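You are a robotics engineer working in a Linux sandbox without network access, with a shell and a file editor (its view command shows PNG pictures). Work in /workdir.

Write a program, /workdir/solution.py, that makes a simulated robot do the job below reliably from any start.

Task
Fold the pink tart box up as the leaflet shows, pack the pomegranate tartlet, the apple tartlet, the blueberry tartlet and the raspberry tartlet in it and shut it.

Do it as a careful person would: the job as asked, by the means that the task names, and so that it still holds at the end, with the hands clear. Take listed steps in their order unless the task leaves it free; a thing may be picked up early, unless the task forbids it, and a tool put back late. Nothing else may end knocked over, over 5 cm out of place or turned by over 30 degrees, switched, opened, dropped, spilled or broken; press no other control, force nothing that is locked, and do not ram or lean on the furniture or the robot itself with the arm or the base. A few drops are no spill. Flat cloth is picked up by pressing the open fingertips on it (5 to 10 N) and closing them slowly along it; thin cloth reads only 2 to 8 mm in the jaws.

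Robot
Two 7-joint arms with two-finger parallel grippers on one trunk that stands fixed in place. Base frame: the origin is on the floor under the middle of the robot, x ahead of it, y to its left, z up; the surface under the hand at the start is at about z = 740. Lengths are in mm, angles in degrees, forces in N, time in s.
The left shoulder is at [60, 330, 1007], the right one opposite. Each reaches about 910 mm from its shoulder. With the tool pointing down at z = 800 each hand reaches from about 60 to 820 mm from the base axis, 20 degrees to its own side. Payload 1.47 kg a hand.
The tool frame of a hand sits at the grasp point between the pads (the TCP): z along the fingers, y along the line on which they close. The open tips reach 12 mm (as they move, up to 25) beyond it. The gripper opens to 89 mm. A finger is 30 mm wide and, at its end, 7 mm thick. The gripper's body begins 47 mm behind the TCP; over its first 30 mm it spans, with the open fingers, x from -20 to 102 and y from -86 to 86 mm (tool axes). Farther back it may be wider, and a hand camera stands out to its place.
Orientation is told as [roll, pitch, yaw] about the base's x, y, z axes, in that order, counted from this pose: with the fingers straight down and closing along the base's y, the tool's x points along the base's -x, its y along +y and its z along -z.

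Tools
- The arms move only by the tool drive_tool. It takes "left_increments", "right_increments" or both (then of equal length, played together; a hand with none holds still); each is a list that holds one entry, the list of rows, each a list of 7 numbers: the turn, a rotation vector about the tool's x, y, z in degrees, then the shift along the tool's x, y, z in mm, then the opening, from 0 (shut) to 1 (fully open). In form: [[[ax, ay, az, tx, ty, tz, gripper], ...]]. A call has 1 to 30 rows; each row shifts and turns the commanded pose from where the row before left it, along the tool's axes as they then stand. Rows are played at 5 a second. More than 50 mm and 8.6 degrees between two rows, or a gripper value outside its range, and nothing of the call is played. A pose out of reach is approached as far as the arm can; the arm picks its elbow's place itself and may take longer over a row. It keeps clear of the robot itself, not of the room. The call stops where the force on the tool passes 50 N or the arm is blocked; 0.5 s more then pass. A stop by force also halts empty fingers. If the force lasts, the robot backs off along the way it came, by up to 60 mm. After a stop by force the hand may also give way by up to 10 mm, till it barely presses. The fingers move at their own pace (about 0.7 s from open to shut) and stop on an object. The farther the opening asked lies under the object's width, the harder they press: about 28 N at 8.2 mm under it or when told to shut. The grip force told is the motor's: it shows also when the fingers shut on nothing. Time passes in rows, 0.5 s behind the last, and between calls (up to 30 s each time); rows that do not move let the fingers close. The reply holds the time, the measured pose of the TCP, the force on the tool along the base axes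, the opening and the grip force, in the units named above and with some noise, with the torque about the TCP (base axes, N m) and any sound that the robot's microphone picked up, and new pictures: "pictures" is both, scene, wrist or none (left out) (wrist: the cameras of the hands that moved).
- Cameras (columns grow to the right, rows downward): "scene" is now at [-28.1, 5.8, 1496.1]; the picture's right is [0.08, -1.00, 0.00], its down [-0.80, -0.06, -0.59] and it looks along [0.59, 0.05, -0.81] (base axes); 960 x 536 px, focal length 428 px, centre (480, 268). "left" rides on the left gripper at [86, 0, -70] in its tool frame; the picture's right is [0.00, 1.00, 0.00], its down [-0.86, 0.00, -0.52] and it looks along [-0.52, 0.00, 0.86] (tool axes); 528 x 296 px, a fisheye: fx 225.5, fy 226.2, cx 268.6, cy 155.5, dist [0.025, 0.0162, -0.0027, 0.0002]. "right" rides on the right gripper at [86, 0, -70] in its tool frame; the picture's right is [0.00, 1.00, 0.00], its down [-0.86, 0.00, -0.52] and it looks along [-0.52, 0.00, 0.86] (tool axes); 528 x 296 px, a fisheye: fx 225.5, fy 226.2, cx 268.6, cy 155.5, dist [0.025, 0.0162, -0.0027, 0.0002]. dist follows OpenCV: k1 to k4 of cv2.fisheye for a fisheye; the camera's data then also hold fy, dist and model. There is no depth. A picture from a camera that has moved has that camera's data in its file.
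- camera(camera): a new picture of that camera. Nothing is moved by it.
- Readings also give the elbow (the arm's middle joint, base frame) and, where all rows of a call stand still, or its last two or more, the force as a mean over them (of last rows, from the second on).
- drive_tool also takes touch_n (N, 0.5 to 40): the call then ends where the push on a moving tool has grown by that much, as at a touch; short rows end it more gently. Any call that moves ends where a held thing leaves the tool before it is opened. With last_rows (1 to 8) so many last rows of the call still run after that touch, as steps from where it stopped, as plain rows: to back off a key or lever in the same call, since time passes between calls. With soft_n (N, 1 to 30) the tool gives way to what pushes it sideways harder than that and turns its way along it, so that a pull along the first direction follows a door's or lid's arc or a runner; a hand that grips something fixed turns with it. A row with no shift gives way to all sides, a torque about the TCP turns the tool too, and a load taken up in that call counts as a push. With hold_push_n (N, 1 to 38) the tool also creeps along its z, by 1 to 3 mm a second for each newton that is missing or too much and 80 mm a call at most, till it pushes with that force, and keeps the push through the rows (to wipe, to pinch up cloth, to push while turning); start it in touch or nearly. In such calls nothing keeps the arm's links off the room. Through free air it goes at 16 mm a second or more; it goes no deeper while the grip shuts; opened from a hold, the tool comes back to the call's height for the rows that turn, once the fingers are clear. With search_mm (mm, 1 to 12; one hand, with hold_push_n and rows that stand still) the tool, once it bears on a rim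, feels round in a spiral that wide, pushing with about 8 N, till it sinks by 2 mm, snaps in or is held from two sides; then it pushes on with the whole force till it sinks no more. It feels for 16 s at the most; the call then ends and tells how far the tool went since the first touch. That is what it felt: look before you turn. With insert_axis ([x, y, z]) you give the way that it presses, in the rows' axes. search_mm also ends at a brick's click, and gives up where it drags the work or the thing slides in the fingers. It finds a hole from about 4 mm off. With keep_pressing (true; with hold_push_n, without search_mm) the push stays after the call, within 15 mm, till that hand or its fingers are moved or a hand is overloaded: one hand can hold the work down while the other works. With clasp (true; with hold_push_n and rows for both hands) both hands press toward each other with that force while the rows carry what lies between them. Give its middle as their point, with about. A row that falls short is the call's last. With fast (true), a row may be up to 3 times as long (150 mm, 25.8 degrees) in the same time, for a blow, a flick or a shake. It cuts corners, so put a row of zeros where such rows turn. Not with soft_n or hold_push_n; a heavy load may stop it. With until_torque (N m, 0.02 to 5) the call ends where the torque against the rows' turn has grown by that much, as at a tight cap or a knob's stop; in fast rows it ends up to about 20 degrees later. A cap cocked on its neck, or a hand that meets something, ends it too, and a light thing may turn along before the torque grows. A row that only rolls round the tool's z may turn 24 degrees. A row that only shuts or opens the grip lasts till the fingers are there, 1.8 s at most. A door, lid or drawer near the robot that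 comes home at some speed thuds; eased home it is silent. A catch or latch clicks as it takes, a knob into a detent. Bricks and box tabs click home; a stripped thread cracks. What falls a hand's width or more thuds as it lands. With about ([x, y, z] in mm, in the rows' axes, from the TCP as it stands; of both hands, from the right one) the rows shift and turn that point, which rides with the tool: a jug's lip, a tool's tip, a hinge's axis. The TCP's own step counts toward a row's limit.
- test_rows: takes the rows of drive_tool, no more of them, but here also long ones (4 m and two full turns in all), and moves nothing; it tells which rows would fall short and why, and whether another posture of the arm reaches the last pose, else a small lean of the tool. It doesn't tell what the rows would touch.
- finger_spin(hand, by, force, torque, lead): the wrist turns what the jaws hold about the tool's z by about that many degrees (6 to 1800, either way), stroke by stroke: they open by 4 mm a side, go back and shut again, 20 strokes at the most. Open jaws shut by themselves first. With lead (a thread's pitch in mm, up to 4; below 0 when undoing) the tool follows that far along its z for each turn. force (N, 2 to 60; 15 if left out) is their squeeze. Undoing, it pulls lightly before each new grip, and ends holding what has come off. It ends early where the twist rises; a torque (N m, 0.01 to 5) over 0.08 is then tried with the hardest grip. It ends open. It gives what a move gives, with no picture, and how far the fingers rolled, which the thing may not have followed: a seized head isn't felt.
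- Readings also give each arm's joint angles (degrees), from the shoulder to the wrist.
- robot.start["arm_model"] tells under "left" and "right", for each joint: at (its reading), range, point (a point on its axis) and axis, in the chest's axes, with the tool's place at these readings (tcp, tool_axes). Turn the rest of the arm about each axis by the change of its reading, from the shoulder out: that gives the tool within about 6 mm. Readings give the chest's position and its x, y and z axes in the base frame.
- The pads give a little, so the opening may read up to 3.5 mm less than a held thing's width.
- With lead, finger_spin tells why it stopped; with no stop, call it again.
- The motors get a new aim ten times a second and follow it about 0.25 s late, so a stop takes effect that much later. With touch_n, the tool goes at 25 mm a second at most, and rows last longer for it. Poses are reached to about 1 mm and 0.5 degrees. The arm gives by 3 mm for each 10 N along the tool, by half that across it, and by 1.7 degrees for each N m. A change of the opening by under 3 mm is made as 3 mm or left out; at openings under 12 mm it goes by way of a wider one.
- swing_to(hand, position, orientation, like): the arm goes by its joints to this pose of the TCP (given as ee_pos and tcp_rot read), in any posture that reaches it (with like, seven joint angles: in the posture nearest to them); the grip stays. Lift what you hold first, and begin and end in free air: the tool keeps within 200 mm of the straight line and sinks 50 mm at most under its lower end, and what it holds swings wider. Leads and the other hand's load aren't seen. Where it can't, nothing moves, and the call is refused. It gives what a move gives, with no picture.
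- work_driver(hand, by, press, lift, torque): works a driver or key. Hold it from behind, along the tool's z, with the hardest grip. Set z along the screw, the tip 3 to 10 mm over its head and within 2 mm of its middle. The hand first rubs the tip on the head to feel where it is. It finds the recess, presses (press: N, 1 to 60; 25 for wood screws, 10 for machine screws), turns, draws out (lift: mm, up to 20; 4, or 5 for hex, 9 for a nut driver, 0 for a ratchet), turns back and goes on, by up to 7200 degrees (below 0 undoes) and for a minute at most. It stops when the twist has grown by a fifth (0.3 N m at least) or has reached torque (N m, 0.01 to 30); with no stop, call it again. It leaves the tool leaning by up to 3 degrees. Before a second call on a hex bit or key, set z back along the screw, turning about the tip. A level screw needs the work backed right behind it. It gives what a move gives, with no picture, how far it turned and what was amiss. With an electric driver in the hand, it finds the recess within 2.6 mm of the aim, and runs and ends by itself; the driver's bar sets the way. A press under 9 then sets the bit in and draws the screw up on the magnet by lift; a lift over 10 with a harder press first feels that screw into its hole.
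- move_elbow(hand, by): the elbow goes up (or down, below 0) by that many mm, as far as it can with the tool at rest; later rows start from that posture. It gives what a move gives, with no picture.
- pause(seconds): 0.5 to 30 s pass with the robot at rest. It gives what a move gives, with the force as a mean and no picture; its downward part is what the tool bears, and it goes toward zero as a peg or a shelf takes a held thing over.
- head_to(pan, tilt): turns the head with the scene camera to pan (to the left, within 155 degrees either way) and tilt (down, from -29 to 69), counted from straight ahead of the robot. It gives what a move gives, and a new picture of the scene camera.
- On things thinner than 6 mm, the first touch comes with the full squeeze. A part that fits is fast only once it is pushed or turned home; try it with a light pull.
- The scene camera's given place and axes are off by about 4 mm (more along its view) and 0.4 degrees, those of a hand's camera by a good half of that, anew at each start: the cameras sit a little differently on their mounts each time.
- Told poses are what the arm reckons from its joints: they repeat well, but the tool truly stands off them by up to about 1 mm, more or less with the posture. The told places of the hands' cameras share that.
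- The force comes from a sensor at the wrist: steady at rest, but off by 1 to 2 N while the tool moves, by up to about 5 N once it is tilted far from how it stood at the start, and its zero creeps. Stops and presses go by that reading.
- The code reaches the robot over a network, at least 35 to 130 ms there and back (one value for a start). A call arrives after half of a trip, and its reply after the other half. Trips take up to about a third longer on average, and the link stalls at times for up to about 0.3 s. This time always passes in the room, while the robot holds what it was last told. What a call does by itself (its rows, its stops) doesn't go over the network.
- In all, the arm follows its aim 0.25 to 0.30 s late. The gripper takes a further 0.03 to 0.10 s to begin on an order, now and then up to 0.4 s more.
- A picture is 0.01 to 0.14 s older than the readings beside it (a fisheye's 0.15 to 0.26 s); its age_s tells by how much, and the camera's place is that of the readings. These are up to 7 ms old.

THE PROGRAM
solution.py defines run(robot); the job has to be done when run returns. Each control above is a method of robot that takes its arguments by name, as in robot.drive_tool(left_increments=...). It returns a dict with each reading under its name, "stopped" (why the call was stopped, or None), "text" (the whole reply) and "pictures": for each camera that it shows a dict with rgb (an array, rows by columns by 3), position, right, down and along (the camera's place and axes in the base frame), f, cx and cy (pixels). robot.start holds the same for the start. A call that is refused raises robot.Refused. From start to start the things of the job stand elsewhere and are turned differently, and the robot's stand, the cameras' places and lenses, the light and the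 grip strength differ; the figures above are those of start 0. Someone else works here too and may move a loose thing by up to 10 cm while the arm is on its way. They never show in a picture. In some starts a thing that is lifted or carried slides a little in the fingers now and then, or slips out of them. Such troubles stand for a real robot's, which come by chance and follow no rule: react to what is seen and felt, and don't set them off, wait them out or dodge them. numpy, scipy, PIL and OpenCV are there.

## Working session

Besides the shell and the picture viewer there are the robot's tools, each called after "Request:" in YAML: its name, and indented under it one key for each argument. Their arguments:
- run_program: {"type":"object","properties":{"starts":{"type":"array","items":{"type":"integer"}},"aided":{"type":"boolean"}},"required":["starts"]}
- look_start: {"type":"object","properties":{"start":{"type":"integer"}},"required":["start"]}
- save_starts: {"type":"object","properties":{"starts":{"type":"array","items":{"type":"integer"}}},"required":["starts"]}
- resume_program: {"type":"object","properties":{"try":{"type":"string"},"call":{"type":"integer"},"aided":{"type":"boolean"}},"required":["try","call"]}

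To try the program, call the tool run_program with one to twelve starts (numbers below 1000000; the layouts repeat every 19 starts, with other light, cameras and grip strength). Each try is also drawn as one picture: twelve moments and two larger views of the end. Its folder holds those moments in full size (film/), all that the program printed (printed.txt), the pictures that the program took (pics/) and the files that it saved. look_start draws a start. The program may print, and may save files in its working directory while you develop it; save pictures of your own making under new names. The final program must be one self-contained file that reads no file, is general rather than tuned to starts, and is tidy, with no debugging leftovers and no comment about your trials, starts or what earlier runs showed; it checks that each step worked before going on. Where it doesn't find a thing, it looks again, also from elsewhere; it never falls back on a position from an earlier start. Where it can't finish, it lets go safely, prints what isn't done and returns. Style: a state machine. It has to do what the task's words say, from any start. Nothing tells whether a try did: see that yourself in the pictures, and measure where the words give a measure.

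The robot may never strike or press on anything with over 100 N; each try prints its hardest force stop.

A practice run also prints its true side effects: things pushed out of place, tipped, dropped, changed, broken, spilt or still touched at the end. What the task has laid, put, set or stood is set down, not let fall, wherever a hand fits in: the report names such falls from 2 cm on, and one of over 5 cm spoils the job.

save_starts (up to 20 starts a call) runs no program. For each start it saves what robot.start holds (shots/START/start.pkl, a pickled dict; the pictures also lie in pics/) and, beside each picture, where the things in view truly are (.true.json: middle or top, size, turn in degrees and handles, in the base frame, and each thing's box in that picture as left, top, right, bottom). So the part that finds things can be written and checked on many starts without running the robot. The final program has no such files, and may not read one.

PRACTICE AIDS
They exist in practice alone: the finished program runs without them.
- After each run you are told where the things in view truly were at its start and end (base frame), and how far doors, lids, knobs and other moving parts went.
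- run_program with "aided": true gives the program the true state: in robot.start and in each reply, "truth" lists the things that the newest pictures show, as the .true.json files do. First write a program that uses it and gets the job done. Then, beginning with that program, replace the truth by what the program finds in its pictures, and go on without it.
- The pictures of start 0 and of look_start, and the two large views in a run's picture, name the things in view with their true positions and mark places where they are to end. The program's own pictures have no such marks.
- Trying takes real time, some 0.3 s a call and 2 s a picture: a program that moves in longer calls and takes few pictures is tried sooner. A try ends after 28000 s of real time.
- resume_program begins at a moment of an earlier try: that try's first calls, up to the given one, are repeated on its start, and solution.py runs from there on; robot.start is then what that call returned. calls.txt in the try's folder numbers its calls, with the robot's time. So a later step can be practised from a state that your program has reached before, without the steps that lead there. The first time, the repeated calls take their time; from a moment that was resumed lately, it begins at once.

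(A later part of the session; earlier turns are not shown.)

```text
truly, at the start (base frame, mm): pink tart box middle [450.0, 39.0, 741.0], turned 2.0 degrees; pomegranate tartlet middle [692.0, 3.0, 761.0], turned 91.0 degrees; pink tart box inside top [450.0, 41.0, 743.0], turned 2.0 degrees; apple tartlet middle [691.0, 95.0, 761.0], turned 131.0 degrees; blueberry tartlet middle [689.0, 187.0, 761.0], turned 171.0 degrees; raspberry tartlet middle [688.0, 279.0, 761.0], turned -149.0 degrees; lolly stick middle [570.0, 460.0, 795.0], turned -90.0 degrees; lolly stick middle [620.0, 460.0, 795.0], turned -90.0 degrees; lolly stick middle [570.0, 505.0, 795.0], turned -90.0 degrees; lolly stick middle [620.0, 505.0, 795.0], turned -90.0 degrees; pink tart box right lid wing middle [543.0, 275.0, 741.0], turned to 0.0 degrees (shut 90.0, open 0.0); yellow mould lid middle [488.0, 472.0, 750.0], turned -90.0 degrees; pink tart box lid flap middle [438.0, 375.0, 741.0], turned to 0.0 degrees (shut 90.0, open 0.0); stand post middle [570.0, 550.0, 793.0], turned -90.0 degrees; drying block middle [595.0, 505.0, 753.0], turned -90.0 degrees; stand post middle [620.0, 550.0, 793.0], turned -90.0 degrees
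truly, at the end (base frame, mm): pink tart box middle [442.0, -94.0, 741.0], turned 0.0 degrees; pomegranate tartlet middle [409.0, -59.0, 756.0], turned 13.0 degrees; pink tart box inside top [442.0, -93.0, 743.0], turned 0.0 degrees; apple tartlet middle [609.0, -71.0, 753.0], turned 94.0 degrees; blueberry tartlet middle [689.0, 187.0, 761.0], turned 171.0 degrees; raspberry tartlet middle [688.0, 279.0, 761.0], turned -149.0 degrees; lolly stick middle [570.0, 460.0, 795.0], turned -90.0 degrees; lolly stick middle [570.0, 505.0, 795.0], turned -90.0 degrees; pink tart box lid flap middle [444.0, 172.0, 897.0], turned to 62.8 degrees (shut 90.0, open 0.0); lolly stick middle [620.0, 460.0, 795.0], turned -90.0 degrees; lolly stick middle [620.0, 505.0, 795.0], turned -90.0 degrees; yellow mould lid middle [488.0, 472.0, 750.0], turned -90.0 degrees; red mould lid middle [410.0, 472.0, 750.0], turned -90.0 degrees; stand post middle [570.0, 550.0, 793.0], turned -90.0 degrees; blue mould lid middle [488.0, 550.0, 750.0], turned -90.0 degrees; stand post middle [620.0, 550.0, 793.0], turned -90.0 degrees
truly, parts that move: pink tart box right lid wing turns from 90 (shut) to 0 (open) degrees: 0 at the start, 0 to 137.2 on the way, 90 at the end; pink tart box lid flap turns from 90 (shut) to 0 (open) degrees: 0 at the start, 0 to 86.5 on the way, 62.8 at the end; pink tart box lid turns from 90 (shut) to 0 (open) degrees: 0 at the start, -2.4 to 15.7 on the way, 2.2 at the end; pink tart box back wall turns from 90 (shut) to 0 (open) degrees: -0 at the start, -0 to 35.3 on the way, 35.3 at the end; pink tart box left back ear turns from 90 (shut) to 0 (open) degrees: 0 at the start, -67.7 to 127.7 on the way, 85 at the end; pink tart box left side turns from 90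 (shut) to 0 (open) degrees: 0 at the start, 0 to 157.5 on the way, 89.4 at the end; pink tart box front wall turns from 90 (shut) to 0 (open) degrees: -0 at the start, -0 to 90.5 on the way, 89.5 at the end; pink tart box left front ear turns from 90 (shut) to 0 (open) degrees: -0 at the start, -67.8 to 128.1 on the way, 89.6 at the end

start 176: the program ran to its end; ended at 99 s after 61 calls; force stops 0; side effects: tart box is still touched; picture: runs/035_start176/film.png
truly, at the start (base frame, mm): pink tart box middle [338.0, 87.0, 741.0], turned 3.0 degrees; pomegranate tartlet middle [570.0, 182.0, 761.0], turned -90.0 degrees; pink tart box inside top [338.0, 89.0, 743.0], turned 3.0 degrees; apple tartlet middle [570.0, 90.0, 761.0], turned -50.0 degrees; blueberry tartlet middle [569.0, -2.0, 761.0], turned -10.0 degrees; raspberry tartlet middle [568.0, -94.0, 761.0], turned 30.0 degrees; pink tart box right lid wing middle [429.0, 324.0, 741.0], turned to 0.0 degrees (shut 90.0, open 0.0); pink tart box right back ear middle [444.0, 209.0, 741.0], turned to 0.0 degrees (shut 90.0, open 0.0); lolly stick middle [470.0, 510.0, 795.0], turned -90.0 degrees; lolly stick middle [520.0, 510.0, 795.0], turned -90.0 degrees; pink tart box lid middle [327.0, 316.0, 741.0], turned to 0.0 degrees (shut 90.0, open 0.0); pink tart box right front ear middle [455.0, -25.0, 741.0], turned to -0.0 degrees (shut 90.0, open 0.0); pink tart box inner wall middle [346.0, -87.0, 741.0], turned to 0.0 degrees (shut 90.0, open 0.0); pink tart box back wall middle [333.0, 205.0, 741.0], turned to -0.0 degrees (shut 90.0, open 0.0); pink tart box wall top middle [345.0, -59.0, 741.0], turned to -0.0 degrees (shut 90.0, open 0.0); lolly stick middle [470.0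, 555.0, 795.0], turned -90.0 degrees
truly, at the end (base frame, mm): pink tart box middle [352.0, -86.0, 741.0], turned 0.0 degrees; pomegranate tartlet middle [570.0, 182.0, 761.0], turned -90.0 degrees; pink tart box inside top [352.0, -84.0, 743.0], turned 0.0 degrees; apple tartlet middle [570.0, 90.0, 761.0], turned -50.0 degrees; blueberry tartlet middle [569.0, -2.0, 761.0], turned -10.0 degrees; raspberry tartlet middle [568.0, -94.0, 761.0], turned 30.0 degrees; pink tart box left front ear middle [241.0, -204.0, 742.0], turned to 0.0 degrees (shut 90.0, open 0.0); pink tart box back wall middle [352.0, 32.0, 741.0], turned to 0.0 degrees (shut 90.0, open 0.0); pink tart box right side middle [464.0, -85.0, 742.0], turned to 0.0 degrees (shut 90.0, open 0.0); pink tart box inner wall middle [353.0, -260.0, 741.0], turned to -0.0 degrees (shut 90.0, open 0.0); pink tart box left side middle [240.0, -86.0, 742.0], turned to 0.0 degrees (shut 90.0, open 0.0); pink tart box wall top middle [353.0, -232.0, 741.0], turned to 0.0 degrees (shut 90.0, open 0.0); pink tart box front wall middle [353.0, -203.0, 741.0], turned to -0.0 degrees (shut 90.0, open 0.0); pink tart box right back ear middle [464.0, 32.0, 742.0], turned to 0.0 degrees (shut 90.0, open 0.0); pink tart box left back ear middle [240.0, 31.0, 742.0], turned to 0.0 degrees (shut 90.0, open 0.0); pink tart box right front ear middle [465.0, -203.0, 742.0], turned to 0.0 degrees (shut 90.0, open 0.0)
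truly, parts that move: pink tart box right lid wing turns from 90 (shut) to 0 (open) degrees: 0 at the start, 0 to 0 on the way, 0 at the end; pink tart box right back ear turns from 90 (shut) to 0 (open) degrees: 0 at the start, 0 to 0 on the way, 0 at the end; pink tart box lid turns from 90 (shut) to 0 (open) degrees: 0 at the start, 0 to 0 on the way, -0 at the end; pink tart box right front ear turns from 90 (shut) to 0 (open) degrees: -0 at the start, -0 to -0 on the way, 0 at the end; pink tart box inner wall turns from 90 (shut) to 0 (open) degrees: 0 at the start, 0 to 0 on the way, -0 at the end; pink tart box back wall turns from 90 (shut) to 0 (open) degrees: -0 at the start, -0 to -0 on the way, 0 at the end; pink tart box wall top turns from 90 (shut) to 0 (open) degrees: -0 at the start, -0 to -0 on the way, 0 at the end; pink tart box lid flap turns from 90 (shut) to 0 (open) degrees: 0 at the start, 0 to 0 on the way, 0 at the end

start 177: the program ran to its end; ended at 119 s after 77 calls; force stops 0; side effects: none; picture: runs/035_start177/film.png
truly, at the start (base frame, mm): pink tart box middle [427.0, -1.0, 741.0], turned 17.0 degrees; pomegranate tartlet middle [642.0, 79.0, 761.0], turned -88.0 degrees; pink tart box inside top [426.0, 0.0, 743.0], turned 17.0 degrees; apple tartlet middle [644.0, -13.0, 761.0], turned -48.0 degrees; blueberry tartlet middle [647.0, -105.0, 761.0], turned -8.0 degrees; raspberry tartlet middle [650.0, -197.0, 761.0], turned 32.0 degrees; pink tart box lid middle [359.0, 218.0, 741.0], turned to 0.0 degrees (shut 90.0, open 0.0); pink tart box right lid wing middle [455.0, 251.0, 741.0], turned to 0.0 degrees (shut 90.0, open 0.0); pink tart box back wall middle [392.0, 111.0, 741.0],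 turned to -0.0 degrees (shut 90.0, open 0.0); pink tart box right back ear middle [499.0, 143.0, 741.0], turned to 0.0 degrees (shut 90.0, open 0.0); lolly stick middle [520.0, 410.0, 795.0], turned -90.0 degrees; pink tart box inner wall middle [478.0, -168.0, 741.0], turned to 0.0 degrees (shut 90.0, open 0.0); pink tart box left front ear middle [355.0, -147.0, 741.0], turned to -0.0 degrees (shut 90.0, open 0.0); pink tart box wall top middle [470.0, -141.0, 741.0], turned to -0.0 degrees (shut 90.0, open 0.0); pink tart box lid flap middle [327.0, 320.0, 741.0], turned to 0.0 degrees (shut 90.0, open 0.0); pink tart box left lid wing middle [260.0, 191.0, 741.0], turned to 0.0 degrees (shut 90.0, open 0.0)
truly, at the end (base frame, mm): pink tart box middle [427.0, -1.0, 741.0], turned 17.0 degrees; pomegranate tartlet middle [642.0, 79.0, 761.0], turned -88.0 degrees; pink tart box inside top [426.0, 0.0, 743.0], turned 17.0 degrees; apple tartlet middle [644.0, -13.0, 761.0], turned -48.0 degrees; blueberry tartlet middle [647.0, -105.0, 761.0], turned -8.0 degrees; raspberry tartlet middle [650.0, -197.0, 761.0], turned 32.0 degrees; lolly stick middle [520.0, 410.0, 795.0], turned -90.0 degrees; lolly stick middle [520.0, 455.0, 795.0], turned -90.0 degrees; lolly stick middle [570.0, 410.0, 795.0], turned -90.0 degrees; lolly stick middle [570.0, 455.0, 795.0], turned -90.0 degrees; stand post middle [520.0, 500.0, 793.0], turned -90.0 degrees; stand post middle [570.0, 500.0, 793.0], turned -90.0 degrees; yellow mould lid middle [438.0, 422.0, 750.0], turned -90.0 degrees; drying block middle [545.0, 455.0, 753.0], turned -90.0 degrees; blue mould lid middle [438.0, 500.0, 750.0], turned -90.0 degrees; red mould lid middle [360.0, 422.0, 750.0], turned -90.0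 degrees
truly, parts that move: pink tart box lid turns from 90 (shut) to 0 (open) degrees: 0 at the start, 0 to 0 on the way, 0 at the end; pink tart box right lid wing turns from 90 (shut) to 0 (open) degrees: 0 at the start, 0 to 0 on the way, 0 at the end; pink tart box back wall turns from 90 (shut) to 0 (open) degrees: -0 at the start, -0 to -0 on the way, -0 at the end; pink tart box right back ear turns from 90 (shut) to 0 (open) degrees: 0 at the start, 0 to 0 on the way, 0 at the end; pink tart box inner wall turns from 90 (shut) to 0 (open) degrees: 0 at the start, 0 to 0 on the way, 0 at the end; pink tart box left front ear turns from 90 (shut) to 0 (open) degrees: -0 at the start, -0 to -0 on the way, -0 at the end; pink tart box wall top turns from 90 (shut) to 0 (open) degrees: -0 at the start, -0 to -0 on the way, -0 at the end; pink tart box lid flap turns from 90 (shut) to 0 (open) degrees: 0 at the start, 0 to 0 on the way, 0 at the end

start 181: the program ran to its end; ended at 701 s after 349 calls; force stops 0; side effects: none; picture: runs/035_start181/film.png
truly, at the start (base frame, mm): pink tart box middle [529.0, -48.0, 741.0], turned 20.0 degrees; pomegranate tartlet middle [738.0, 210.0, 761.0], turned -86.0 degrees; pink tart box inside top [529.0, -47.0, 743.0], turned 20.0 degrees; apple tartlet middle [744.0, 118.0, 761.0], turned -46.0 degrees; blueberry tartlet middle [750.0, 26.0, 761.0], turned -6.0 degrees; raspberry tartlet middle [756.0, -66.0, 761.0], turned 34.0 degrees; pink tart box lid flap middle [415.0, 268.0, 741.0], turned to 0.0 degrees (shut 90.0, open 0.0); pink tart box lid middle [452.0, 167.0, 741.0], turned to 0.0 degrees (shut 90.0, open 0.0); pink tart box right lid wing middle [546.0, 205.0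, 741.0], turned to 0.0 degrees (shut 90.0, open 0.0); pink tart box left lid wing middle [354.0, 136.0, 741.0], turned to 0.0 degrees (shut 90.0, open 0.0); red mould lid middle [460.0, 472.0, 750.0], turned -90.0 degrees; pink tart box left side middle [424.0, -87.0, 741.0], turned to 0.0 degrees (shut 90.0, open 0.0); lolly stick middle [620.0, 460.0, 795.0], turned -90.0 degrees; pink tart box back wall middle [489.0, 62.0, 741.0], turned to -0.0 degrees (shut 90.0, open 0.0); yellow mould lid middle [538.0, 472.0, 750.0], turned -90.0 degrees; pink tart box right back ear middle [595.0, 99.0, 741.0], turned to 0.0 degrees (shut 90.0, open 0.0)
truly, at the end (base frame, mm): pink tart box middle [491.0, -92.0, 741.0], turned 0.0 degrees; pomegranate tartlet middle [456.0, -57.0, 756.0], turned -122.0 degrees; pink tart box inside top [491.0, -90.0, 743.0], turned 0.0 degrees; apple tartlet middle [458.0, -126.0, 756.0], turned 12.0 degrees; blueberry tartlet middle [529.0, -126.0, 756.0], turned -27.0 degrees; raspberry tartlet middle [526.0, -56.0, 756.0], turned 57.0 degrees; lolly stick middle [620.0, 460.0, 795.0], turned -90.0 degrees; lolly stick middle [620.0, 505.0, 795.0], turned -90.0 degrees; red mould lid middle [460.0, 472.0, 750.0], turned -90.0 degrees; yellow mould lid middle [538.0, 472.0, 750.0], turned -90.0 degrees; lolly stick middle [670.0, 460.0, 795.0], turned -90.0 degrees; lolly stick middle [670.0, 505.0, 795.0], turned -90.0 degrees; green mould lid middle [460.0, 550.0, 750.0], turned -90.0 degrees; stand post middle [620.0, 550.0, 793.0], turned -90.0 degrees; blue mould lid middle [538.0, 550.0, 750.0], turned -90.0 degrees; drying block middle [645.0, 505.0, 753.0], turned -90.0 degrees
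truly, parts that move: pink tart box lid flap turns from 90 (shut) to 0 (open) degrees: 0 at the start, 0 to 99.6 on the way, 87.3 at the end; pink tart box lid turns from 90 (shut) to 0 (open) degrees: 0 at the start, -2.9 to 92.3 on the way, 92.3 at the end; pink tart box right lid wing turns from 90 (shut) to 0 (open) degrees: 0 at the start, 0 to 166.5 on the way, 97.6 at the end; pink tart box left lid wing turns from 90 (shut) to 0 (open) degrees: 0 at the start, 0 to 131.7 on the way, 90.6 at the end; pink tart box left side turns from 90 (shut) to 0 (open) degrees: 0 at the start, 0 to 157.6 on the way, 90 at the end; pink tart box back wall turns from 90 (shut) to 0 (open) degrees: -0 at the start, -0 to 90.5 on the way, 87.5 at the end; pink tart box right back ear turns from 90 (shut) to 0 (open) degrees: 0 at the start, -32 to 156.7 on the way, 89.4 at the end; pink tart box left back ear turns from 90 (shut) to 0 (open) degrees: 0 at the start, -68.2 to 127.4 on the way, 89.5 at the end

start 182: the program ran to its end; ended at 706 s after 360 calls; force stops 0; side effects: none; picture: runs/035_start182/film.png
truly, at the start (base frame, mm): pink tart box middle [453.0, -51.0, 741.0], turned 30.0 degrees; pomegranate tartlet middle [679.0, 264.0, 761.0], turned -87.0 degrees; pink tart box inside top [453.0, -50.0, 743.0], turned 30.0 degrees; apple tartlet middle [683.0, 172.0, 761.0], turned -47.0 degrees; blueberry tartlet middle [687.0, 80.0, 761.0], turned -7.0 degrees; raspberry tartlet middle [692.0, -12.0, 761.0], turned 33.0 degrees; lolly stick middle [570.0, 460.0, 795.0], turned -90.0 degrees; lolly stick middle [620.0, 460.0, 795.0], turned -90.0 degrees; lolly stick middle [570.0, 505.0, 795.0], turned -90.0 degrees; lolly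 stick middle [620.0, 505.0, 795.0], turned -90.0 degrees; pink tart box left front ear middle [415.0, -209.0, 741.0], turned to -0.0 degrees (shut 90.0, open 0.0); pink tart box front wall middle [512.0, -153.0, 741.0], turned to -0.0 degrees (shut 90.0, open 0.0); pink tart box wall top middle [526.0, -178.0, 741.0], turned to -0.0 degrees (shut 90.0, open 0.0); pink tart box left side middle [356.0, -107.0, 741.0], turned to 0.0 degrees (shut 90.0, open 0.0); stand post middle [570.0, 550.0, 793.0], turned -90.0 degrees; pink tart box inner wall middle [540.0, -203.0, 741.0], turned to -0.0 degrees (shut 90.0, open 0.0)
truly, at the end (base frame, mm): pink tart box middle [442.0, -95.0, 741.0], turned 0.0 degrees; pomegranate tartlet middle [409.0, -59.0, 756.0], turned -125.0 degrees; pink tart box inside top [442.0, -94.0, 743.0], turned 0.0 degrees; apple tartlet middle [408.0, -129.0, 756.0], turned -56.0 degrees; blueberry tartlet middle [478.0, -131.0, 756.0], turned -33.0 degrees; raspberry tartlet middle [477.0, -59.0, 756.0], turned 55.0 degrees; lolly stick middle [570.0, 460.0, 795.0], turned -90.0 degrees; lolly stick middle [570.0, 505.0, 795.0], turned -90.0 degrees; lolly stick middle [620.0, 460.0, 795.0], turned -90.0 degrees; lolly stick middle [620.0, 505.0, 795.0], turned -90.0 degrees; yellow mould lid middle [488.0, 472.0, 750.0], turned -90.0 degrees; red mould lid middle [410.0, 472.0, 750.0], turned -90.0 degrees; stand post middle [570.0, 550.0, 793.0], turned -90.0 degrees; stand post middle [620.0, 550.0, 793.0], turned -90.0 degrees; blue mould lid middle [488.0, 550.0, 750.0], turned -90.0 degrees; drying block middle [595.0, 505.0, 753.0], turned -90.0 degrees
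truly, parts that move: pink tart box left front ear turns from 90 (shut) to 0 (open) degrees: -0 at the start, -70.3 to 129.2 on the way, 89.6 at the end; pink tart box front wall turns from 90 (shut) to 0 (open) degrees: -0 at the start, -0 to 90.5 on the way, 89.5 at the end; pink tart box wall top turns from 90 (shut) to 0 (open) degrees: -0 at the start, -0 to 98.2 on the way, 84.8 at the end; pink tart box left side turns from 90 (shut) to 0 (open) degrees: 0 at the start, 0 to 158.3 on the way, 90.1 at the end; pink tart box inner wall turns from 90 (shut) to 0 (open) degrees: -0 at the start, -0 to 114.5 on the way, 94.3 at the end; pink tart box back wall turns from 90 (shut) to 0 (open) degrees: -0 at the start, -0 to 90.5 on the way, 87.5 at the end; pink tart box left back ear turns from 90 (shut) to 0 (open) degrees: 0 at the start, -70.3 to 130 on the way, 89.5 at the end; pink tart box lid turns from 90 (shut) to 0 (open) degrees: -0 at the start, -2.9 to 92.1 on the way, 92.1 at the end

start 186: the program ran to its end; ended at 708 s after 357 calls; force stops 0; side effects: tart box lid is still touched; tart box flap is still touched; picture: runs/035_start186/film.png
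truly, at the start (base frame, mm): pink tart box middle [397.0, -37.0, 741.0], turned -1.0 degrees; pomegranate tartlet middle [595.0, 287.0, 761.0], turned -93.0 degrees; pink tart box inside top [397.0, -35.0, 743.0], turned -1.0 degrees; apple tartlet middle [591.0, 195.0, 761.0], turned -53.0 degrees; blueberry tartlet middle [587.0, 103.0, 761.0], turned -13.0 degrees; raspberry tartlet middle [582.0, 11.0, 761.0], turned 27.0 degrees; pink tart box front wall middle [396.0, -154.0, 741.0], turned to -0.0 degrees (shut 90.0, open 0.0); pink tart box wall top middle [395.0, -183.0, 741.0], turned to -0.0 degrees (shut 90.0, open 0.0); pink tart box right front ear middle [508.0, -156.0, 741.0], turned to -0.0 degrees (shut 90.0, open 0.0); lolly stick middle [520.0, 510.0, 795.0], turned -90.0 degrees; pink tart box inner wall middle [395.0, -212.0, 741.0], turned to -0.0 degrees (shut 90.0, open 0.0); lolly stick middle [470.0, 510.0, 795.0], turned -90.0 degrees; pink tart box right side middle [510.0, -38.0, 741.0], turned to 0.0 degrees (shut 90.0, open 0.0); lolly stick middle [520.0, 555.0, 795.0], turned -90.0 degrees; pink tart box left front ear middle [284.0, -153.0, 741.0], turned to -0.0 degrees (shut 90.0, open 0.0); pink tart box right lid wing middle [502.0, 194.0, 741.0], turned to 0.0 degrees (shut 90.0, open 0.0)
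truly, at the end (base frame, mm): pink tart box middle [461.0, 297.0, 768.0], turned 0.0 degrees; pomegranate tartlet middle [428.0, 289.0, 781.0], turned -135.0 degrees; pink tart box inside top [461.0, 298.0, 770.0], turned 0.0 degrees; apple tartlet middle [429.0, 238.0, 766.0], turned 11.0 degrees; blueberry tartlet middle [498.0, 238.0, 766.0], turned -102.0 degrees; raspberry tartlet middle [499.0, 289.0, 781.0], turned 32.0 degrees; pink tart box lid flap middle [463.0, 399.0, 1010.0], turned to 97.2 degrees (shut 90.0, open 0.0); pink tart box lid middle [462.0, 415.0, 925.0], turned to 25.6 degrees (shut 90.0, open 0.0); pink tart box right lid wing middle [543.0, 395.0, 929.0], turned to 92.6 degrees (shut 90.0, open 0.0); pink tart box left lid wing middle [381.0, 395.0, 930.0], turned to 92.5 degrees (shut 90.0, open 0.0); pink tart box back wall middle [462.0, 397.0, 816.0], turned to 44.5 degrees (shut 90.0, open 0.0); pink tart box right back ear middle [520.0, 376.0, 818.0], turned to 86.9 degrees (shut 90.0, open 0.0); pink tart box left back ear middle [404.0, 376.0, 817.0], turned to 87.7 degrees (shut 90.0, open 0.0); lolly stick middle [470.0, 510.0, 795.0], turned -90.0 degrees; lolly stick middle [470.0, 555.0, 795.0], turned -90.0 degrees; pink tart box right side middle [548.0, 289.0, 792.0], turned to 89.9 degrees (shut 90.0, open 0.0)
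truly, parts that move: pink tart box front wall turns from 90 (shut) to 0 (open) degrees: -0 at the start, -0 to 90.5 on the way, 89.5 at the end; pink tart box wall top turns from 90 (shut) to 0 (open) degrees: -0 at the start, -0 to 97.9 on the way, 85 at the end; pink tart box right front ear turns from 90 (shut) to 0 (open) degrees: -0 at the start, -54.4 to 158.8 on the way, 89.6 at the end; pink tart box inner wall turns from 90 (shut) to 0 (open) degrees: -0 at the start, -0 to 115.4 on the way, 94.2 at the end; pink tart box right side turns from 90 (shut) to 0 (open) degrees: 0 at the start, 0 to 153.5 on the way, 89.9 at the end; pink tart box left front ear turns from 90 (shut) to 0 (open) degrees: -0 at the start, -68.1 to 158 on the way, 89.6 at the end; pink tart box right lid wing turns from 90 (shut) to 0 (open) degrees: 0 at the start, 0 to 140.9 on the way, 92.6 at the end; pink tart box lid flap turns from 90 (shut) to 0 (open) degrees: 0 at the start, 0 to 97.3 on the way, 97.2 at the end

start 187: the program ran to its end; ended at 1106 s after 664 calls; force stops 1, the hardest at 50 N; side effects: tart apple was dropped, not set down; apple tartlet was let fall 6 cm into its place; picture: runs/035_start187/film.png
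truly, at the start (base frame, mm): pink tart box middle [402.0, 68.0, 741.0], turned 19.0 degrees; pomegranate tartlet middle [631.0, 134.0, 761.0], turned -90.0 degrees; pink tart box inside top [401.0, 70.0, 743.0], turned 19.0 degrees; apple tartlet middle [630.0, 42.0, 761.0], turned -50.0 degrees; blueberry tartlet middle [630.0, -50.0, 761.0], turned -10.0 degrees; raspberry tartlet middle [629.0, -142.0, 761.0], turned 30.0 degrees; pink tart box inner wall middle [460.0, -97.0, 741.0], turned to -0.0 degrees (shut 90.0, open 0.0); pink tart box wall top middle [450.0, -70.0, 741.0], turned to -0.0 degrees (shut 90.0, open 0.0); pink tart box back wall middle [363.0, 179.0, 741.0], turned to -0.0 degrees (shut 90.0, open 0.0); pink tart box right back ear middle [469.0, 215.0, 741.0], turned to 0.0 degrees (shut 90.0, open 0.0); pink tart box front wall middle [441.0, -42.0, 741.0], turned to -0.0 degrees (shut 90.0, open 0.0); pink tart box right lid wing middle [421.0, 322.0, 741.0], turned to 0.0 degrees (shut 90.0, open 0.0); pink tart box lid middle [326.0, 285.0, 741.0], turned to -0.0 degrees (shut 90.0, open 0.0); pink tart box left front ear middle [335.0, -80.0, 741.0], turned to -0.0 degrees (shut 90.0, open 0.0); pink tart box right front ear middle [546.0, -6.0, 741.0], turned to -0.0 degrees (shut 90.0, open 0.0); pink tart box right side middle [508.0, 105.0, 741.0], turned to 0.0 degrees (shut 90.0, open 0.0)
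truly, at the end (base frame, mm): pink tart box middle [424.0, -96.0, 741.0], turned 0.0 degrees; pomegranate tartlet middle [389.0, -60.0, 756.0], turned -116.0 degrees; pink tart box inside top [424.0, -95.0, 743.0], turned 0.0 degrees; apple tartlet middle [433.0, -142.0, 756.0], turned 109.0 degrees; blueberry tartlet middle [630.0, -50.0, 761.0], turned -10.0 degrees; raspberry tartlet middle [629.0, -142.0, 761.0], turned 30.0 degrees; lolly stick middle [520.0, 460.0, 795.0], turned -90.0 degrees; lolly stick middle [520.0, 505.0, 795.0], turned -90.0 degrees; lolly stick middle [570.0, 460.0, 795.0], turned -90.0 degrees; lolly stick middle [570.0, 505.0, 795.0], turned -90.0 degrees; pink tart box lid flap middle [425.0, 172.0, 896.0], turned to 62.1 degrees (shut 90.0, open 0.0); stand post middle [520.0, 550.0, 793.0], turned -90.0 degrees; yellow mould lid middle [438.0, 472.0, 750.0], turned -90.0 degrees; stand post middle [570.0, 550.0, 793.0], turned -90.0 degrees; drying block middle [545.0, 505.0, 753.0], turned -90.0 degrees; red mould lid middle [360.0, 472.0, 750.0], turned -90.0 degrees
truly, parts that move: pink tart box inner wall turns from 90 (shut) to 0 (open) degrees: -0 at the start, -0 to 108.6 on the way, 91.8 at the end; pink tart box wall top turns from 90 (shut) to 0 (open) degrees: -0 at the start, -0 to 98.2 on the way, 87.4 at the end; pink tart box back wall turns from 90 (shut) to 0 (open) degrees: -0 at the start, -0 to 35.3 on the way, 35.2 at the end; pink tart box right back ear turns from 90 (shut) to 0 (open) degrees: 0 at the start, -49.8 to 160.4 on the way, 87.7 at the end; pink tart box front wall turns from 90 (shut) to 0 (open) degrees: -0 at the start, -0 to 90.5 on the way, 89.4 at the end; pink tart box right lid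 wing turns from 90 (shut) to 0 (open) degrees: 0 at the start, 0 to 142.1 on the way, 92.4 at the end; pink tart box lid turns from 90 (shut) to 0 (open) degrees: -0 at the start, -2.9 to 15.2 on the way, 1.7 at the end; pink tart box left front ear turns from 90 (shut) to 0 (open) degrees: -0 at the start, -75.3 to 127.2 on the way, 89.6 at the end

start 188: the program ran to its end; ended at 688 s after 351 calls; force stops 0; side effects: none; picture: runs/035_start188/film.png
truly, at the start (base frame, mm): pink tart box middle [345.0, -110.0, 741.0], turned 7.0 degrees; pomegranate tartlet middle [600.0, 51.0, 761.0], turned -89.0 degrees; pink tart box inside top [345.0, -108.0, 743.0], turned 7.0 degrees; apple tartlet middle [602.0, -41.0, 761.0], turned -49.0 degrees; blueberry tartlet middle [604.0, -133.0, 761.0], turned -9.0 degrees; raspberry tartlet middle [606.0, -225.0, 761.0], turned 31.0 degrees; pink tart box right lid wing middle [417.0, 134.0, 741.0], turned to 0.0 degrees (shut 90.0, open 0.0); pink tart box right back ear middle [442.0, 20.0, 741.0], turned to 0.0 degrees (shut 90.0, open 0.0); pink tart box lid middle [317.0, 118.0, 741.0], turned to 0.0 degrees (shut 90.0, open 0.0); lolly stick middle [470.0, 360.0, 795.0], turned -90.0 degrees; pink tart box lid flap middle [303.0, 224.0, 741.0], turned to 0.0 degrees (shut 90.0, open 0.0); lolly stick middle [520.0, 360.0, 795.0], turned -90.0 degrees; pink tart box back wall middle [331.0, 7.0, 741.0], turned to -0.0 degrees (shut 90.0, open 0.0); lolly stick middle [470.0, 405.0, 795.0], turned -90.0 degrees; lolly stick middle [520.0, 405.0, 795.0], turned -90.0 degrees; pink tart box left lid wing middle [215.0, 108.0, 741.0], turned to 0.0 degrees (shut 90.0, open 0.0)
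truly, at the end (base frame, mm): pink tart box middle [404.0, -194.0, 741.0], turned 0.0 degrees; pomegranate tartlet middle [372.0, -158.0, 756.0], turned -168.0 degrees; pink tart box inside top [404.0, -192.0, 743.0], turned 0.0 degrees; apple tartlet middle [370.0, -226.0, 756.0], turned -34.0 degrees; blueberry tartlet middle [440.0, -230.0, 756.0], turned -76.0 degrees; raspberry tartlet middle [439.0, -158.0, 756.0], turned 66.0 degrees; lolly stick middle [470.0, 405.0, 795.0], turned -90.0 degrees; lolly stick middle [470.0, 360.0, 795.0], turned -90.0 degrees; lolly stick middle [520.0, 405.0, 795.0], turned -90.0 degrees; lolly stick middle [520.0, 360.0, 795.0], turned -90.0 degrees; stand post middle [470.0, 450.0, 793.0], turned -90.0 degrees; stand post middle [520.0, 450.0, 793.0], turned -90.0 degrees; drying block middle [495.0, 405.0, 753.0], turned -90.0 degrees; yellow mould lid middle [388.0, 372.0, 750.0], turned -90.0 degrees; blue mould lid middle [388.0, 450.0, 750.0], turned -90.0 degrees; pink tart box wall top middle [404.0, -282.0, 793.0], turned to 87.5 degrees (shut 90.0, open 0.0)
truly, parts that move: pink tart box right lid wing turns from 90 (shut) to 0 (open) degrees: 0 at the start, 0 to 141.6 on the way, 91.4 at the end; pink tart box right back ear turns from 90 (shut) to 0 (open) degrees: 0 at the start, -32.3 to 158.5 on the way, 89.4 at the end; pink tart box lid turns from 90 (shut) to 0 (open) degrees: 0 at the start, -2.9 to 92.1 on the way, 92.1 at the end; pink tart box lid flap turns from 90 (shut) to 0 (open) degrees: 0 at the start, 0 to 102.2 on the way, 87.5 at the end; pink tart box back wall turns from 90 (shut) to 0 (open) degrees: -0 at the start, -0 to 90.5 on the way, 87.5 at the end; pink tart box left lid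 wing turns from 90 (shut) to 0 (open) degrees: 0 at the start, 0 to 126.4 on the way, 88 at the end; pink tart box right side turns from 90 (shut) to 0 (open) degrees: 0 at the start, 0 to 147.8 on the way, 89.8 at the end; pink tart box front wall turns from 90 (shut) to 0 (open) degrees: -0 at the start, -0 to 90.5 on the way, 89.4 at the end

start 189: the program ran to its end; ended at 575 s after 265 calls; force stops 1, the hardest at 50 N; side effects: none; picture: runs/035_start189/film.png
truly, at the start (base frame, mm): pink tart box middle [391.0, -182.0, 741.0], turned 17.0 degrees; pomegranate tartlet middle [597.0, 235.0, 761.0], turned -89.0 degrees; pink tart box inside top [390.0, -180.0, 743.0], turned 17.0 degrees; apple tartlet middle [597.0, 143.0, 761.0], turned -49.0 degrees; blueberry tartlet middle [598.0, 51.0, 761.0], turned -9.0 degrees; raspberry tartlet middle [599.0, -41.0, 761.0], turned 31.0 degrees; pink tart box right side middle [498.0, -150.0, 741.0], turned to 0.0 degrees (shut 90.0, open 0.0); pink tart box front wall middle [424.0, -294.0, 741.0], turned to -0.0 degrees (shut 90.0, open 0.0); lolly stick middle [470.0, 310.0, 795.0], turned -90.0 degrees; pink tart box wall top middle [433.0, -322.0, 741.0], turned to -0.0 degrees (shut 90.0, open 0.0); pink tart box right front ear middle [532.0, -263.0, 741.0], turned to -0.0 degrees (shut 90.0, open 0.0); lolly stick middle [520.0, 310.0, 795.0], turned -90.0 degrees; pink tart box left side middle [283.0, -214.0, 741.0], turned to 0.0 degrees (shut 90.0, open 0.0); pink tart box back wall middle [357.0, -69.0, 741.0], turned to -0.0 degrees (shut 90.0, open 0.0); pink tart box inner wall middle [441.0, -349.0, 741.0], turned to 0.0 degrees (shut 90.0, open 0.0); pink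 tart box right back ear middle [465.0, -38.0, 741.0], turned to 0.0 degrees (shut 90.0, open 0.0)
truly, at the end (base frame, mm): pink tart box middle [398.0, -245.0, 741.0], turned 0.0 degrees; pomegranate tartlet middle [552.0, -271.0, 753.0], turned -124.0 degrees; pink tart box inside top [398.0, -244.0, 743.0], turned 0.0 degrees; apple tartlet middle [598.0, 143.0, 761.0], turned -49.0 degrees; blueberry tartlet middle [598.0, 51.0, 761.0], turned -9.0 degrees; raspberry tartlet middle [599.0, -41.0, 761.0], turned 31.0 degrees; pink tart box right side middle [485.0, -245.0, 767.0], turned to 89.1 degrees (shut 90.0, open 0.0); pink tart box right back ear middle [457.0, -156.0, 767.0], turned to 87.3 degrees (shut 90.0, open 0.0); pink tart box wall top middle [398.0, -334.0, 793.0], turned to 86.2 degrees (shut 90.0, open 0.0); pink tart box right lid wing middle [480.0, -53.0, 842.0], turned to 92.7 degrees (shut 90.0, open 0.0); pink tart box inner wall middle [398.0, -330.0, 768.0], turned to 92.9 degrees (shut 90.0, open 0.0); pink tart box front wall middle [398.0, -337.0, 767.0], turned to 89.4 degrees (shut 90.0, open 0.0); pink tart box back wall middle [398.0, -133.0, 756.0], turned to 35.5 degrees (shut 90.0, open 0.0); pink tart box lid middle [399.0, -43.0, 824.0], turned to 2.1 degrees (shut 90.0, open 0.0); pink tart box left back ear middle [340.0, -156.0, 767.0], turned to 87.4 degrees (shut 90.0, open 0.0); pink tart box left side middle [312.0, -245.0, 767.0], turned to 90.0 degrees (shut 90.0, open 0.0)
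truly, parts that move: pink tart box right side turns from 90 (shut) to 0 (open) degrees: 0 at the start, 0 to 148.4 on the way, 89.1 at the end; pink tart box front wall turns from 90 (shut) to 0 (open) degrees: -0 at the start, -0 to 90.5 on the way, 89.4 at the end; pink tart box wall top turns from 90 (shut) to 0 (open) degrees: -0 at the start, -0 to 98.2 on the way, 86.2 at the end; pink tart box right front ear turns from 90 (shut) to 0 (open) degrees: -0 at the start, -34.8 to 160.2 on the way, 89.6 at the end; pink tart box left side turns from 90 (shut) to 0 (open) degrees: 0 at the start, 0 to 159.5 on the way, 90 at the end; pink tart box back wall turns from 90 (shut) to 0 (open) degrees: -0 at the start, -0 to 35.5 on the way, 35.5 at the end; pink tart box inner wall turns from 90 (shut) to 0 (open) degrees: 0 at the start, 0 to 110.9 on the way, 92.9 at the end; pink tart box right back ear turns from 90 (shut) to 0 (open) degrees: 0 at the start, -34.8 to 159.4 on the way, 87.3 at the end
```

```bash
cd /workdir; cut -c1-330 runs/035_start176/log.txt | tail -n +1 | grep -v 'drive . \[.*e1[0-9]*$' | head -70
```

```text
!! PLAN boxA roll
== survey t0 #0
  #1 t3 swing R [ 470.1 -450.1  259.9] F[ 0.2 -0.3 -0.1] o88.8/0.1 e1305 j[-13, -10, -3, 120, -1, 70, -16]
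  #2 t7 swing L [470.  400.3 259.2] F[0.3 0.2 0. ] o88.8/0.0 e1305 j[-8, -12, -1, 122, 0, 70, -10]
  #3 t8 head_
   corner [ 186.5 -202.5]
== calibrate t8 #3
   box [334.9  88.3] 3.0 m1 err [-3.1  1.3] -0.0 tilt 0
   mount [-0.52, -1.42, -0.75, 0.13, 0.03, 0.02]
   corner [ 206.5 -196.5]
== calibrate t19 #9
   box [337.6  86.7] 2.7 m1 err [-0.4 -0.3] -0.3 tilt 0
   mount [-0.55, 0.77, -2.45, -0.01, -0.08, -0.03]
   corner [ 206.5 -198.5]
== calibrate t33 #17
== find_row t33 #17
   tartlets p[569.5 183.    8. ]e[-0.5  1. ] b[569.5   0.6   8. ]e[0.5 2.6] r[568.  -92.1   8. ]e[-0.   1.9] a[569.5  91.8   8. ]e[-0.5  1.8] missing []
== place_blank t41 #21
   box [337.8  87.2] 2.7 m1 err [-0.2  0.2] -0.3 tilt 0
== place_blank t59 #31
   box [352.4 -61. ] 1.2 m1 err [-0.6 -1. ] 0.2 tilt 0
== place_blank t73 #41
   box [351.  -85.7] 0.4 m1 err [-1.  -0.7] 0.4 tilt 0
== start_sides t74 #43
   box [351.1 -85.7] 0.4 m1 err [-0.9 -0.7] 0.4 tilt 0
   box [351.5 -86.3] 0.7 m2 err [-0.5 -1.3] 0.7 tilt 0
  #52 t87 swing R [ -60.  -200.3  130.2] F[ 0.6  2.2 -1.2] o18.0/0.0 e1255 j[-29, 24, -16, 142, 47, 105, -84]
  #54 t91 drive R [-117.1 -144.1    2. ] F[ 1.1  2.8 -1.4] o18.0/0.1 e1066 j[-118, 70, 36, 152, -8, 56, -52] right hand out of reach, approached as far as the arm can: row 2 (row 2: the arm would meet the robot's body; short by 5.0 mm and 0.0 degrees)
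start_sides: right hand out of reach, approached as far as the arm can: row 2 (row 2: the arm would meet the robot's body; short by 5.0 mm and 0.0 degrees)
== recover t91 #54
  #56 t94 drive R [-117.8 -146.8    2.1] F[ 1.2  2.8 -1.4] o52.8/0.1 e1066 j[-118, 70, 36, 152, -8, 56, -52] right hand out of reach, approached as far as the arm can: row 1 (row 1: the arm would meet the robot's body; short by 18.0 mm and 0.0 degrees)
recovering: right hand out of reach, approached as far as the arm can: row 1 (row 1: the arm would meet the robot's body; short by 18.0 mm and 0.0 degrees)
  #58 t97 drive R [-117.4 -149.5    2. ] F[ 1.1  2.7 -1.4] o62.0/0.0 e1066 j[-118, 70, 36, 152, -7, 56, -52] right hand out of reach, approached as far as the arm can: row 1 (row 1: the arm would meet the robot's body; short by 18.0 mm and 0.0 degrees)
recovering: right hand out of reach, approached as far as the arm can: row 1 (row 1: the arm would meet the robot's body; short by 18.0 mm and 0.0 degrees)
  #59 t98 drive R [-117.4 -149.5    2. ] F[ 1.3  2.8 -1.6] o62.0/0.0 e1066 j[-118, 70, 36, 152, -7, 56, -52] right hand out of reach, approached as far as the arm can: row 1 (row 1: the arm would meet the robot's body; short by 18.0 mm and 0.0 degrees)
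recovering: right hand out of reach, approached as far as the arm can: row 1 (row 1: the arm would meet the robot's body; short by 18.0 mm and 0.0 degrees)
  #60 t98 drive R [-117.4 -149.5    2. ] F[ 1.2  2.7 -1.7] o62.0/0.0 e1066 j[-118, 70, 36, 152, -7, 56, -52] right hand out of reach, approached as far as the arm can: row 1 (row 1: the arm would meet the robot's body; short by 18.0 mm and 0.0 degrees)
recovering: right hand out of reach, approached as far as the arm can: row 1 (row 1: the arm would meet the robot's body; short by 18.0 mm and 0.0 degrees)
  #61 t99 drive R [-117.4 -149.5    2. ] F[ 1.   2.8 -1.6] o62.0/0.0 e1066 j[-118, 70, 36, 152, -7, 56, -52] right hand out of reach, approached as far as the arm can: row 1 (row 1: the arm would meet the robot's body; short by 18.0 mm and 0.0 degrees)
Not done: stopped at "start sides"; packed: nothing.
END {'NW': 0.0, 'FW': 0.0, 'lid': -0.0, 'flap': 0.0, 'back': 0.0, 'front': -0.0, 'top': 0.0, 'inner': -0.0, 'NS': 0.0, 'FS': 0.0, 'NBE': 0.0, 'FBE': 0.0, 'NFE': 0.0, 'FFE': 0.0}
```

```bash
cd /workdir && cut -c1-260 runs/035_start177/log.txt | head -50
```

```text
!! PLAN slipwall boxB
== survey t0 #0
  #1 t3 swing R [ 469.8 -450.4  259.7] F[0.5 0.1 0.3] o88.8/0.1 e1305 j[-14, -10, -3, 120, 0, 70, -16]
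  #2 t7 swing L [470.1 400.2 259.8] F[-0.1 -0.2  0. ] o88.8/0.0 e1305 j[-8, -12, -2, 122, 0, 70, -9]
  #3 t8 head_
   corner [ 265.5 -298. ]
== calibrate t8 #3
  #4 t13 drive R [ -6.  106.  214.8] F[ 1.  -0.   0.1] o0.0/22.9 e1258
  #6 t16 drive R [-31.   26.7 155.5] F[ 0.2 -0.4 -0.1] o0.0/23.0 e1302
  #8 t19 drive R [-34.3  71.7 195.6] F[ 0.9 -0.1 -0.2] o0.0/22.6 e1298
   box [424.1   2.7] 17.1 m1 err [-2.9  3.7] 0.1 tilt 0
calibrate: the blank did not lie still between two pictures
== recover t19 #9
  #10 t22 drive R [-22.1  68.6 249.9] F[0.6 0.3 0.2] o0.0/22.8 e1301
  #11 t24 drive R [-36.5 -43.2 247. ] F[0.6 0.2 0. ] o0.0/22.9 e1290
   box [425.1   3.7] 17.1 m1 err [-1.9  4.7] 0.1 tilt 0
== calibrate t24 #12
  #13 t27 drive R [  3.4 102.5 216.2] F[1.1 0.2 0.5] o0.0/23.0 e1250
  #15 t30 drive R [-21.1  22.5 156.6] F[ 0.3  0.3 -0.1] o0.0/22.7 e1247
  #16 t31 move_ R [-20.9  22.9 155.9] F[ 0.1  0.1 -0.5] o0.0/22.7 e1298 j[-64, 11, 110, 134, -18, 36, 14] by57
  #18 t34 drive R [-25.4  67.8 197.2] F[0.6 0.  0. ] o0.0/22.4 e1299
   box [424.4   3. ] 17.1 m1 err [-2.6  4. ] 0.1 tilt 0
calibrate: the blank did not lie still between two pictures
== recover t34 #19
  #20 t37 drive R [-24.1  68.6 250.7] F[ 0.9  0.5 -0.3] o0.0/22.7 e1301
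  #21 t38 drive R [-36.4 -42.9 245.8] F[ 1.1  0.1 -0.1] o0.0/22.7 e1283
   box [424.3   3. ] 17.0 m1 err [-2.7  4. ] 0.0 tilt 0
== calibrate t38 #22
  #23 t41 drive R [  4.  101.6 216. ] F[ 0.9 -0.3  0.4] o0.0/22.5 e1256
  #25 t44 drive R [-20.   22.6 156.3] F[ 0.5  0.4 -0.1] o0.0/22.7 e1301
  #27 t47 drive R [-24.4  67.3 196.2] F[ 0.6  0.6 -0.1] o0.0/22.7 e1300
   box [424.2   3.3] 17.1 m1 err [-2.8  4.3] 0.1 tilt 0
calibrate: the blank did not lie still between two pictures
== recover t47 #28
  #29 t50 drive R [-23.8  67.3 250. ] F[ 0.5  0.  -0.1] o0.0/22.4 e1301
  #30 t51 drive R [-36.3 -43.  247.4] F[ 0.6  0.6 -0.1] o0.0/22.8 e1289
   box [424.4   2.8] 17.0 m1 err [-2.6  3.8] 0.0 tilt 0
== calibrate t51 #31
  #32 t54 drive R [  4.2 102.3 217.1] F[0.7 0.2 0.1] o0.0/22.9 e1259
  #34 t57 drive R [-20.   22.4 157.3] F[ 0.3  0.4 -0.2] o0.0/22.3 e1302
  #36 t59 drive R [-24.7  67.1 197. ] F[ 0.5  0.  -0.3] o0.0/22.4 e1299
   box [424.3   3.3] 17.1 m1 err [-2.7  4.3] 0.1 tilt 0
calibrate: the blank did not lie still between two pictures
== recover t59 #37
  #38 t62 drive R [-24.4  66.4 249.7] F[0.5 0.  0.1] o0.0/22.4 e1301
  #39 t64 drive R [-36.4 -42.2 247.4] F[ 0.6  0.2 -0.3] o0.0/22.6 e1294
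   box [424.6   3. ] 17.0 m1 err [-2.4  4. ] 0.0 tilt 0
== calibrate t64 #40
  #41 t67 drive R [  4.3 102.4 216.7] F[ 0.7 -0.3  0. ] o0.0/23.2 e1263
  #43 t70 drive R [-20.1  22.8 157.8] F[0.2 0.1 0. ] o0.0/22.6 e1302
```

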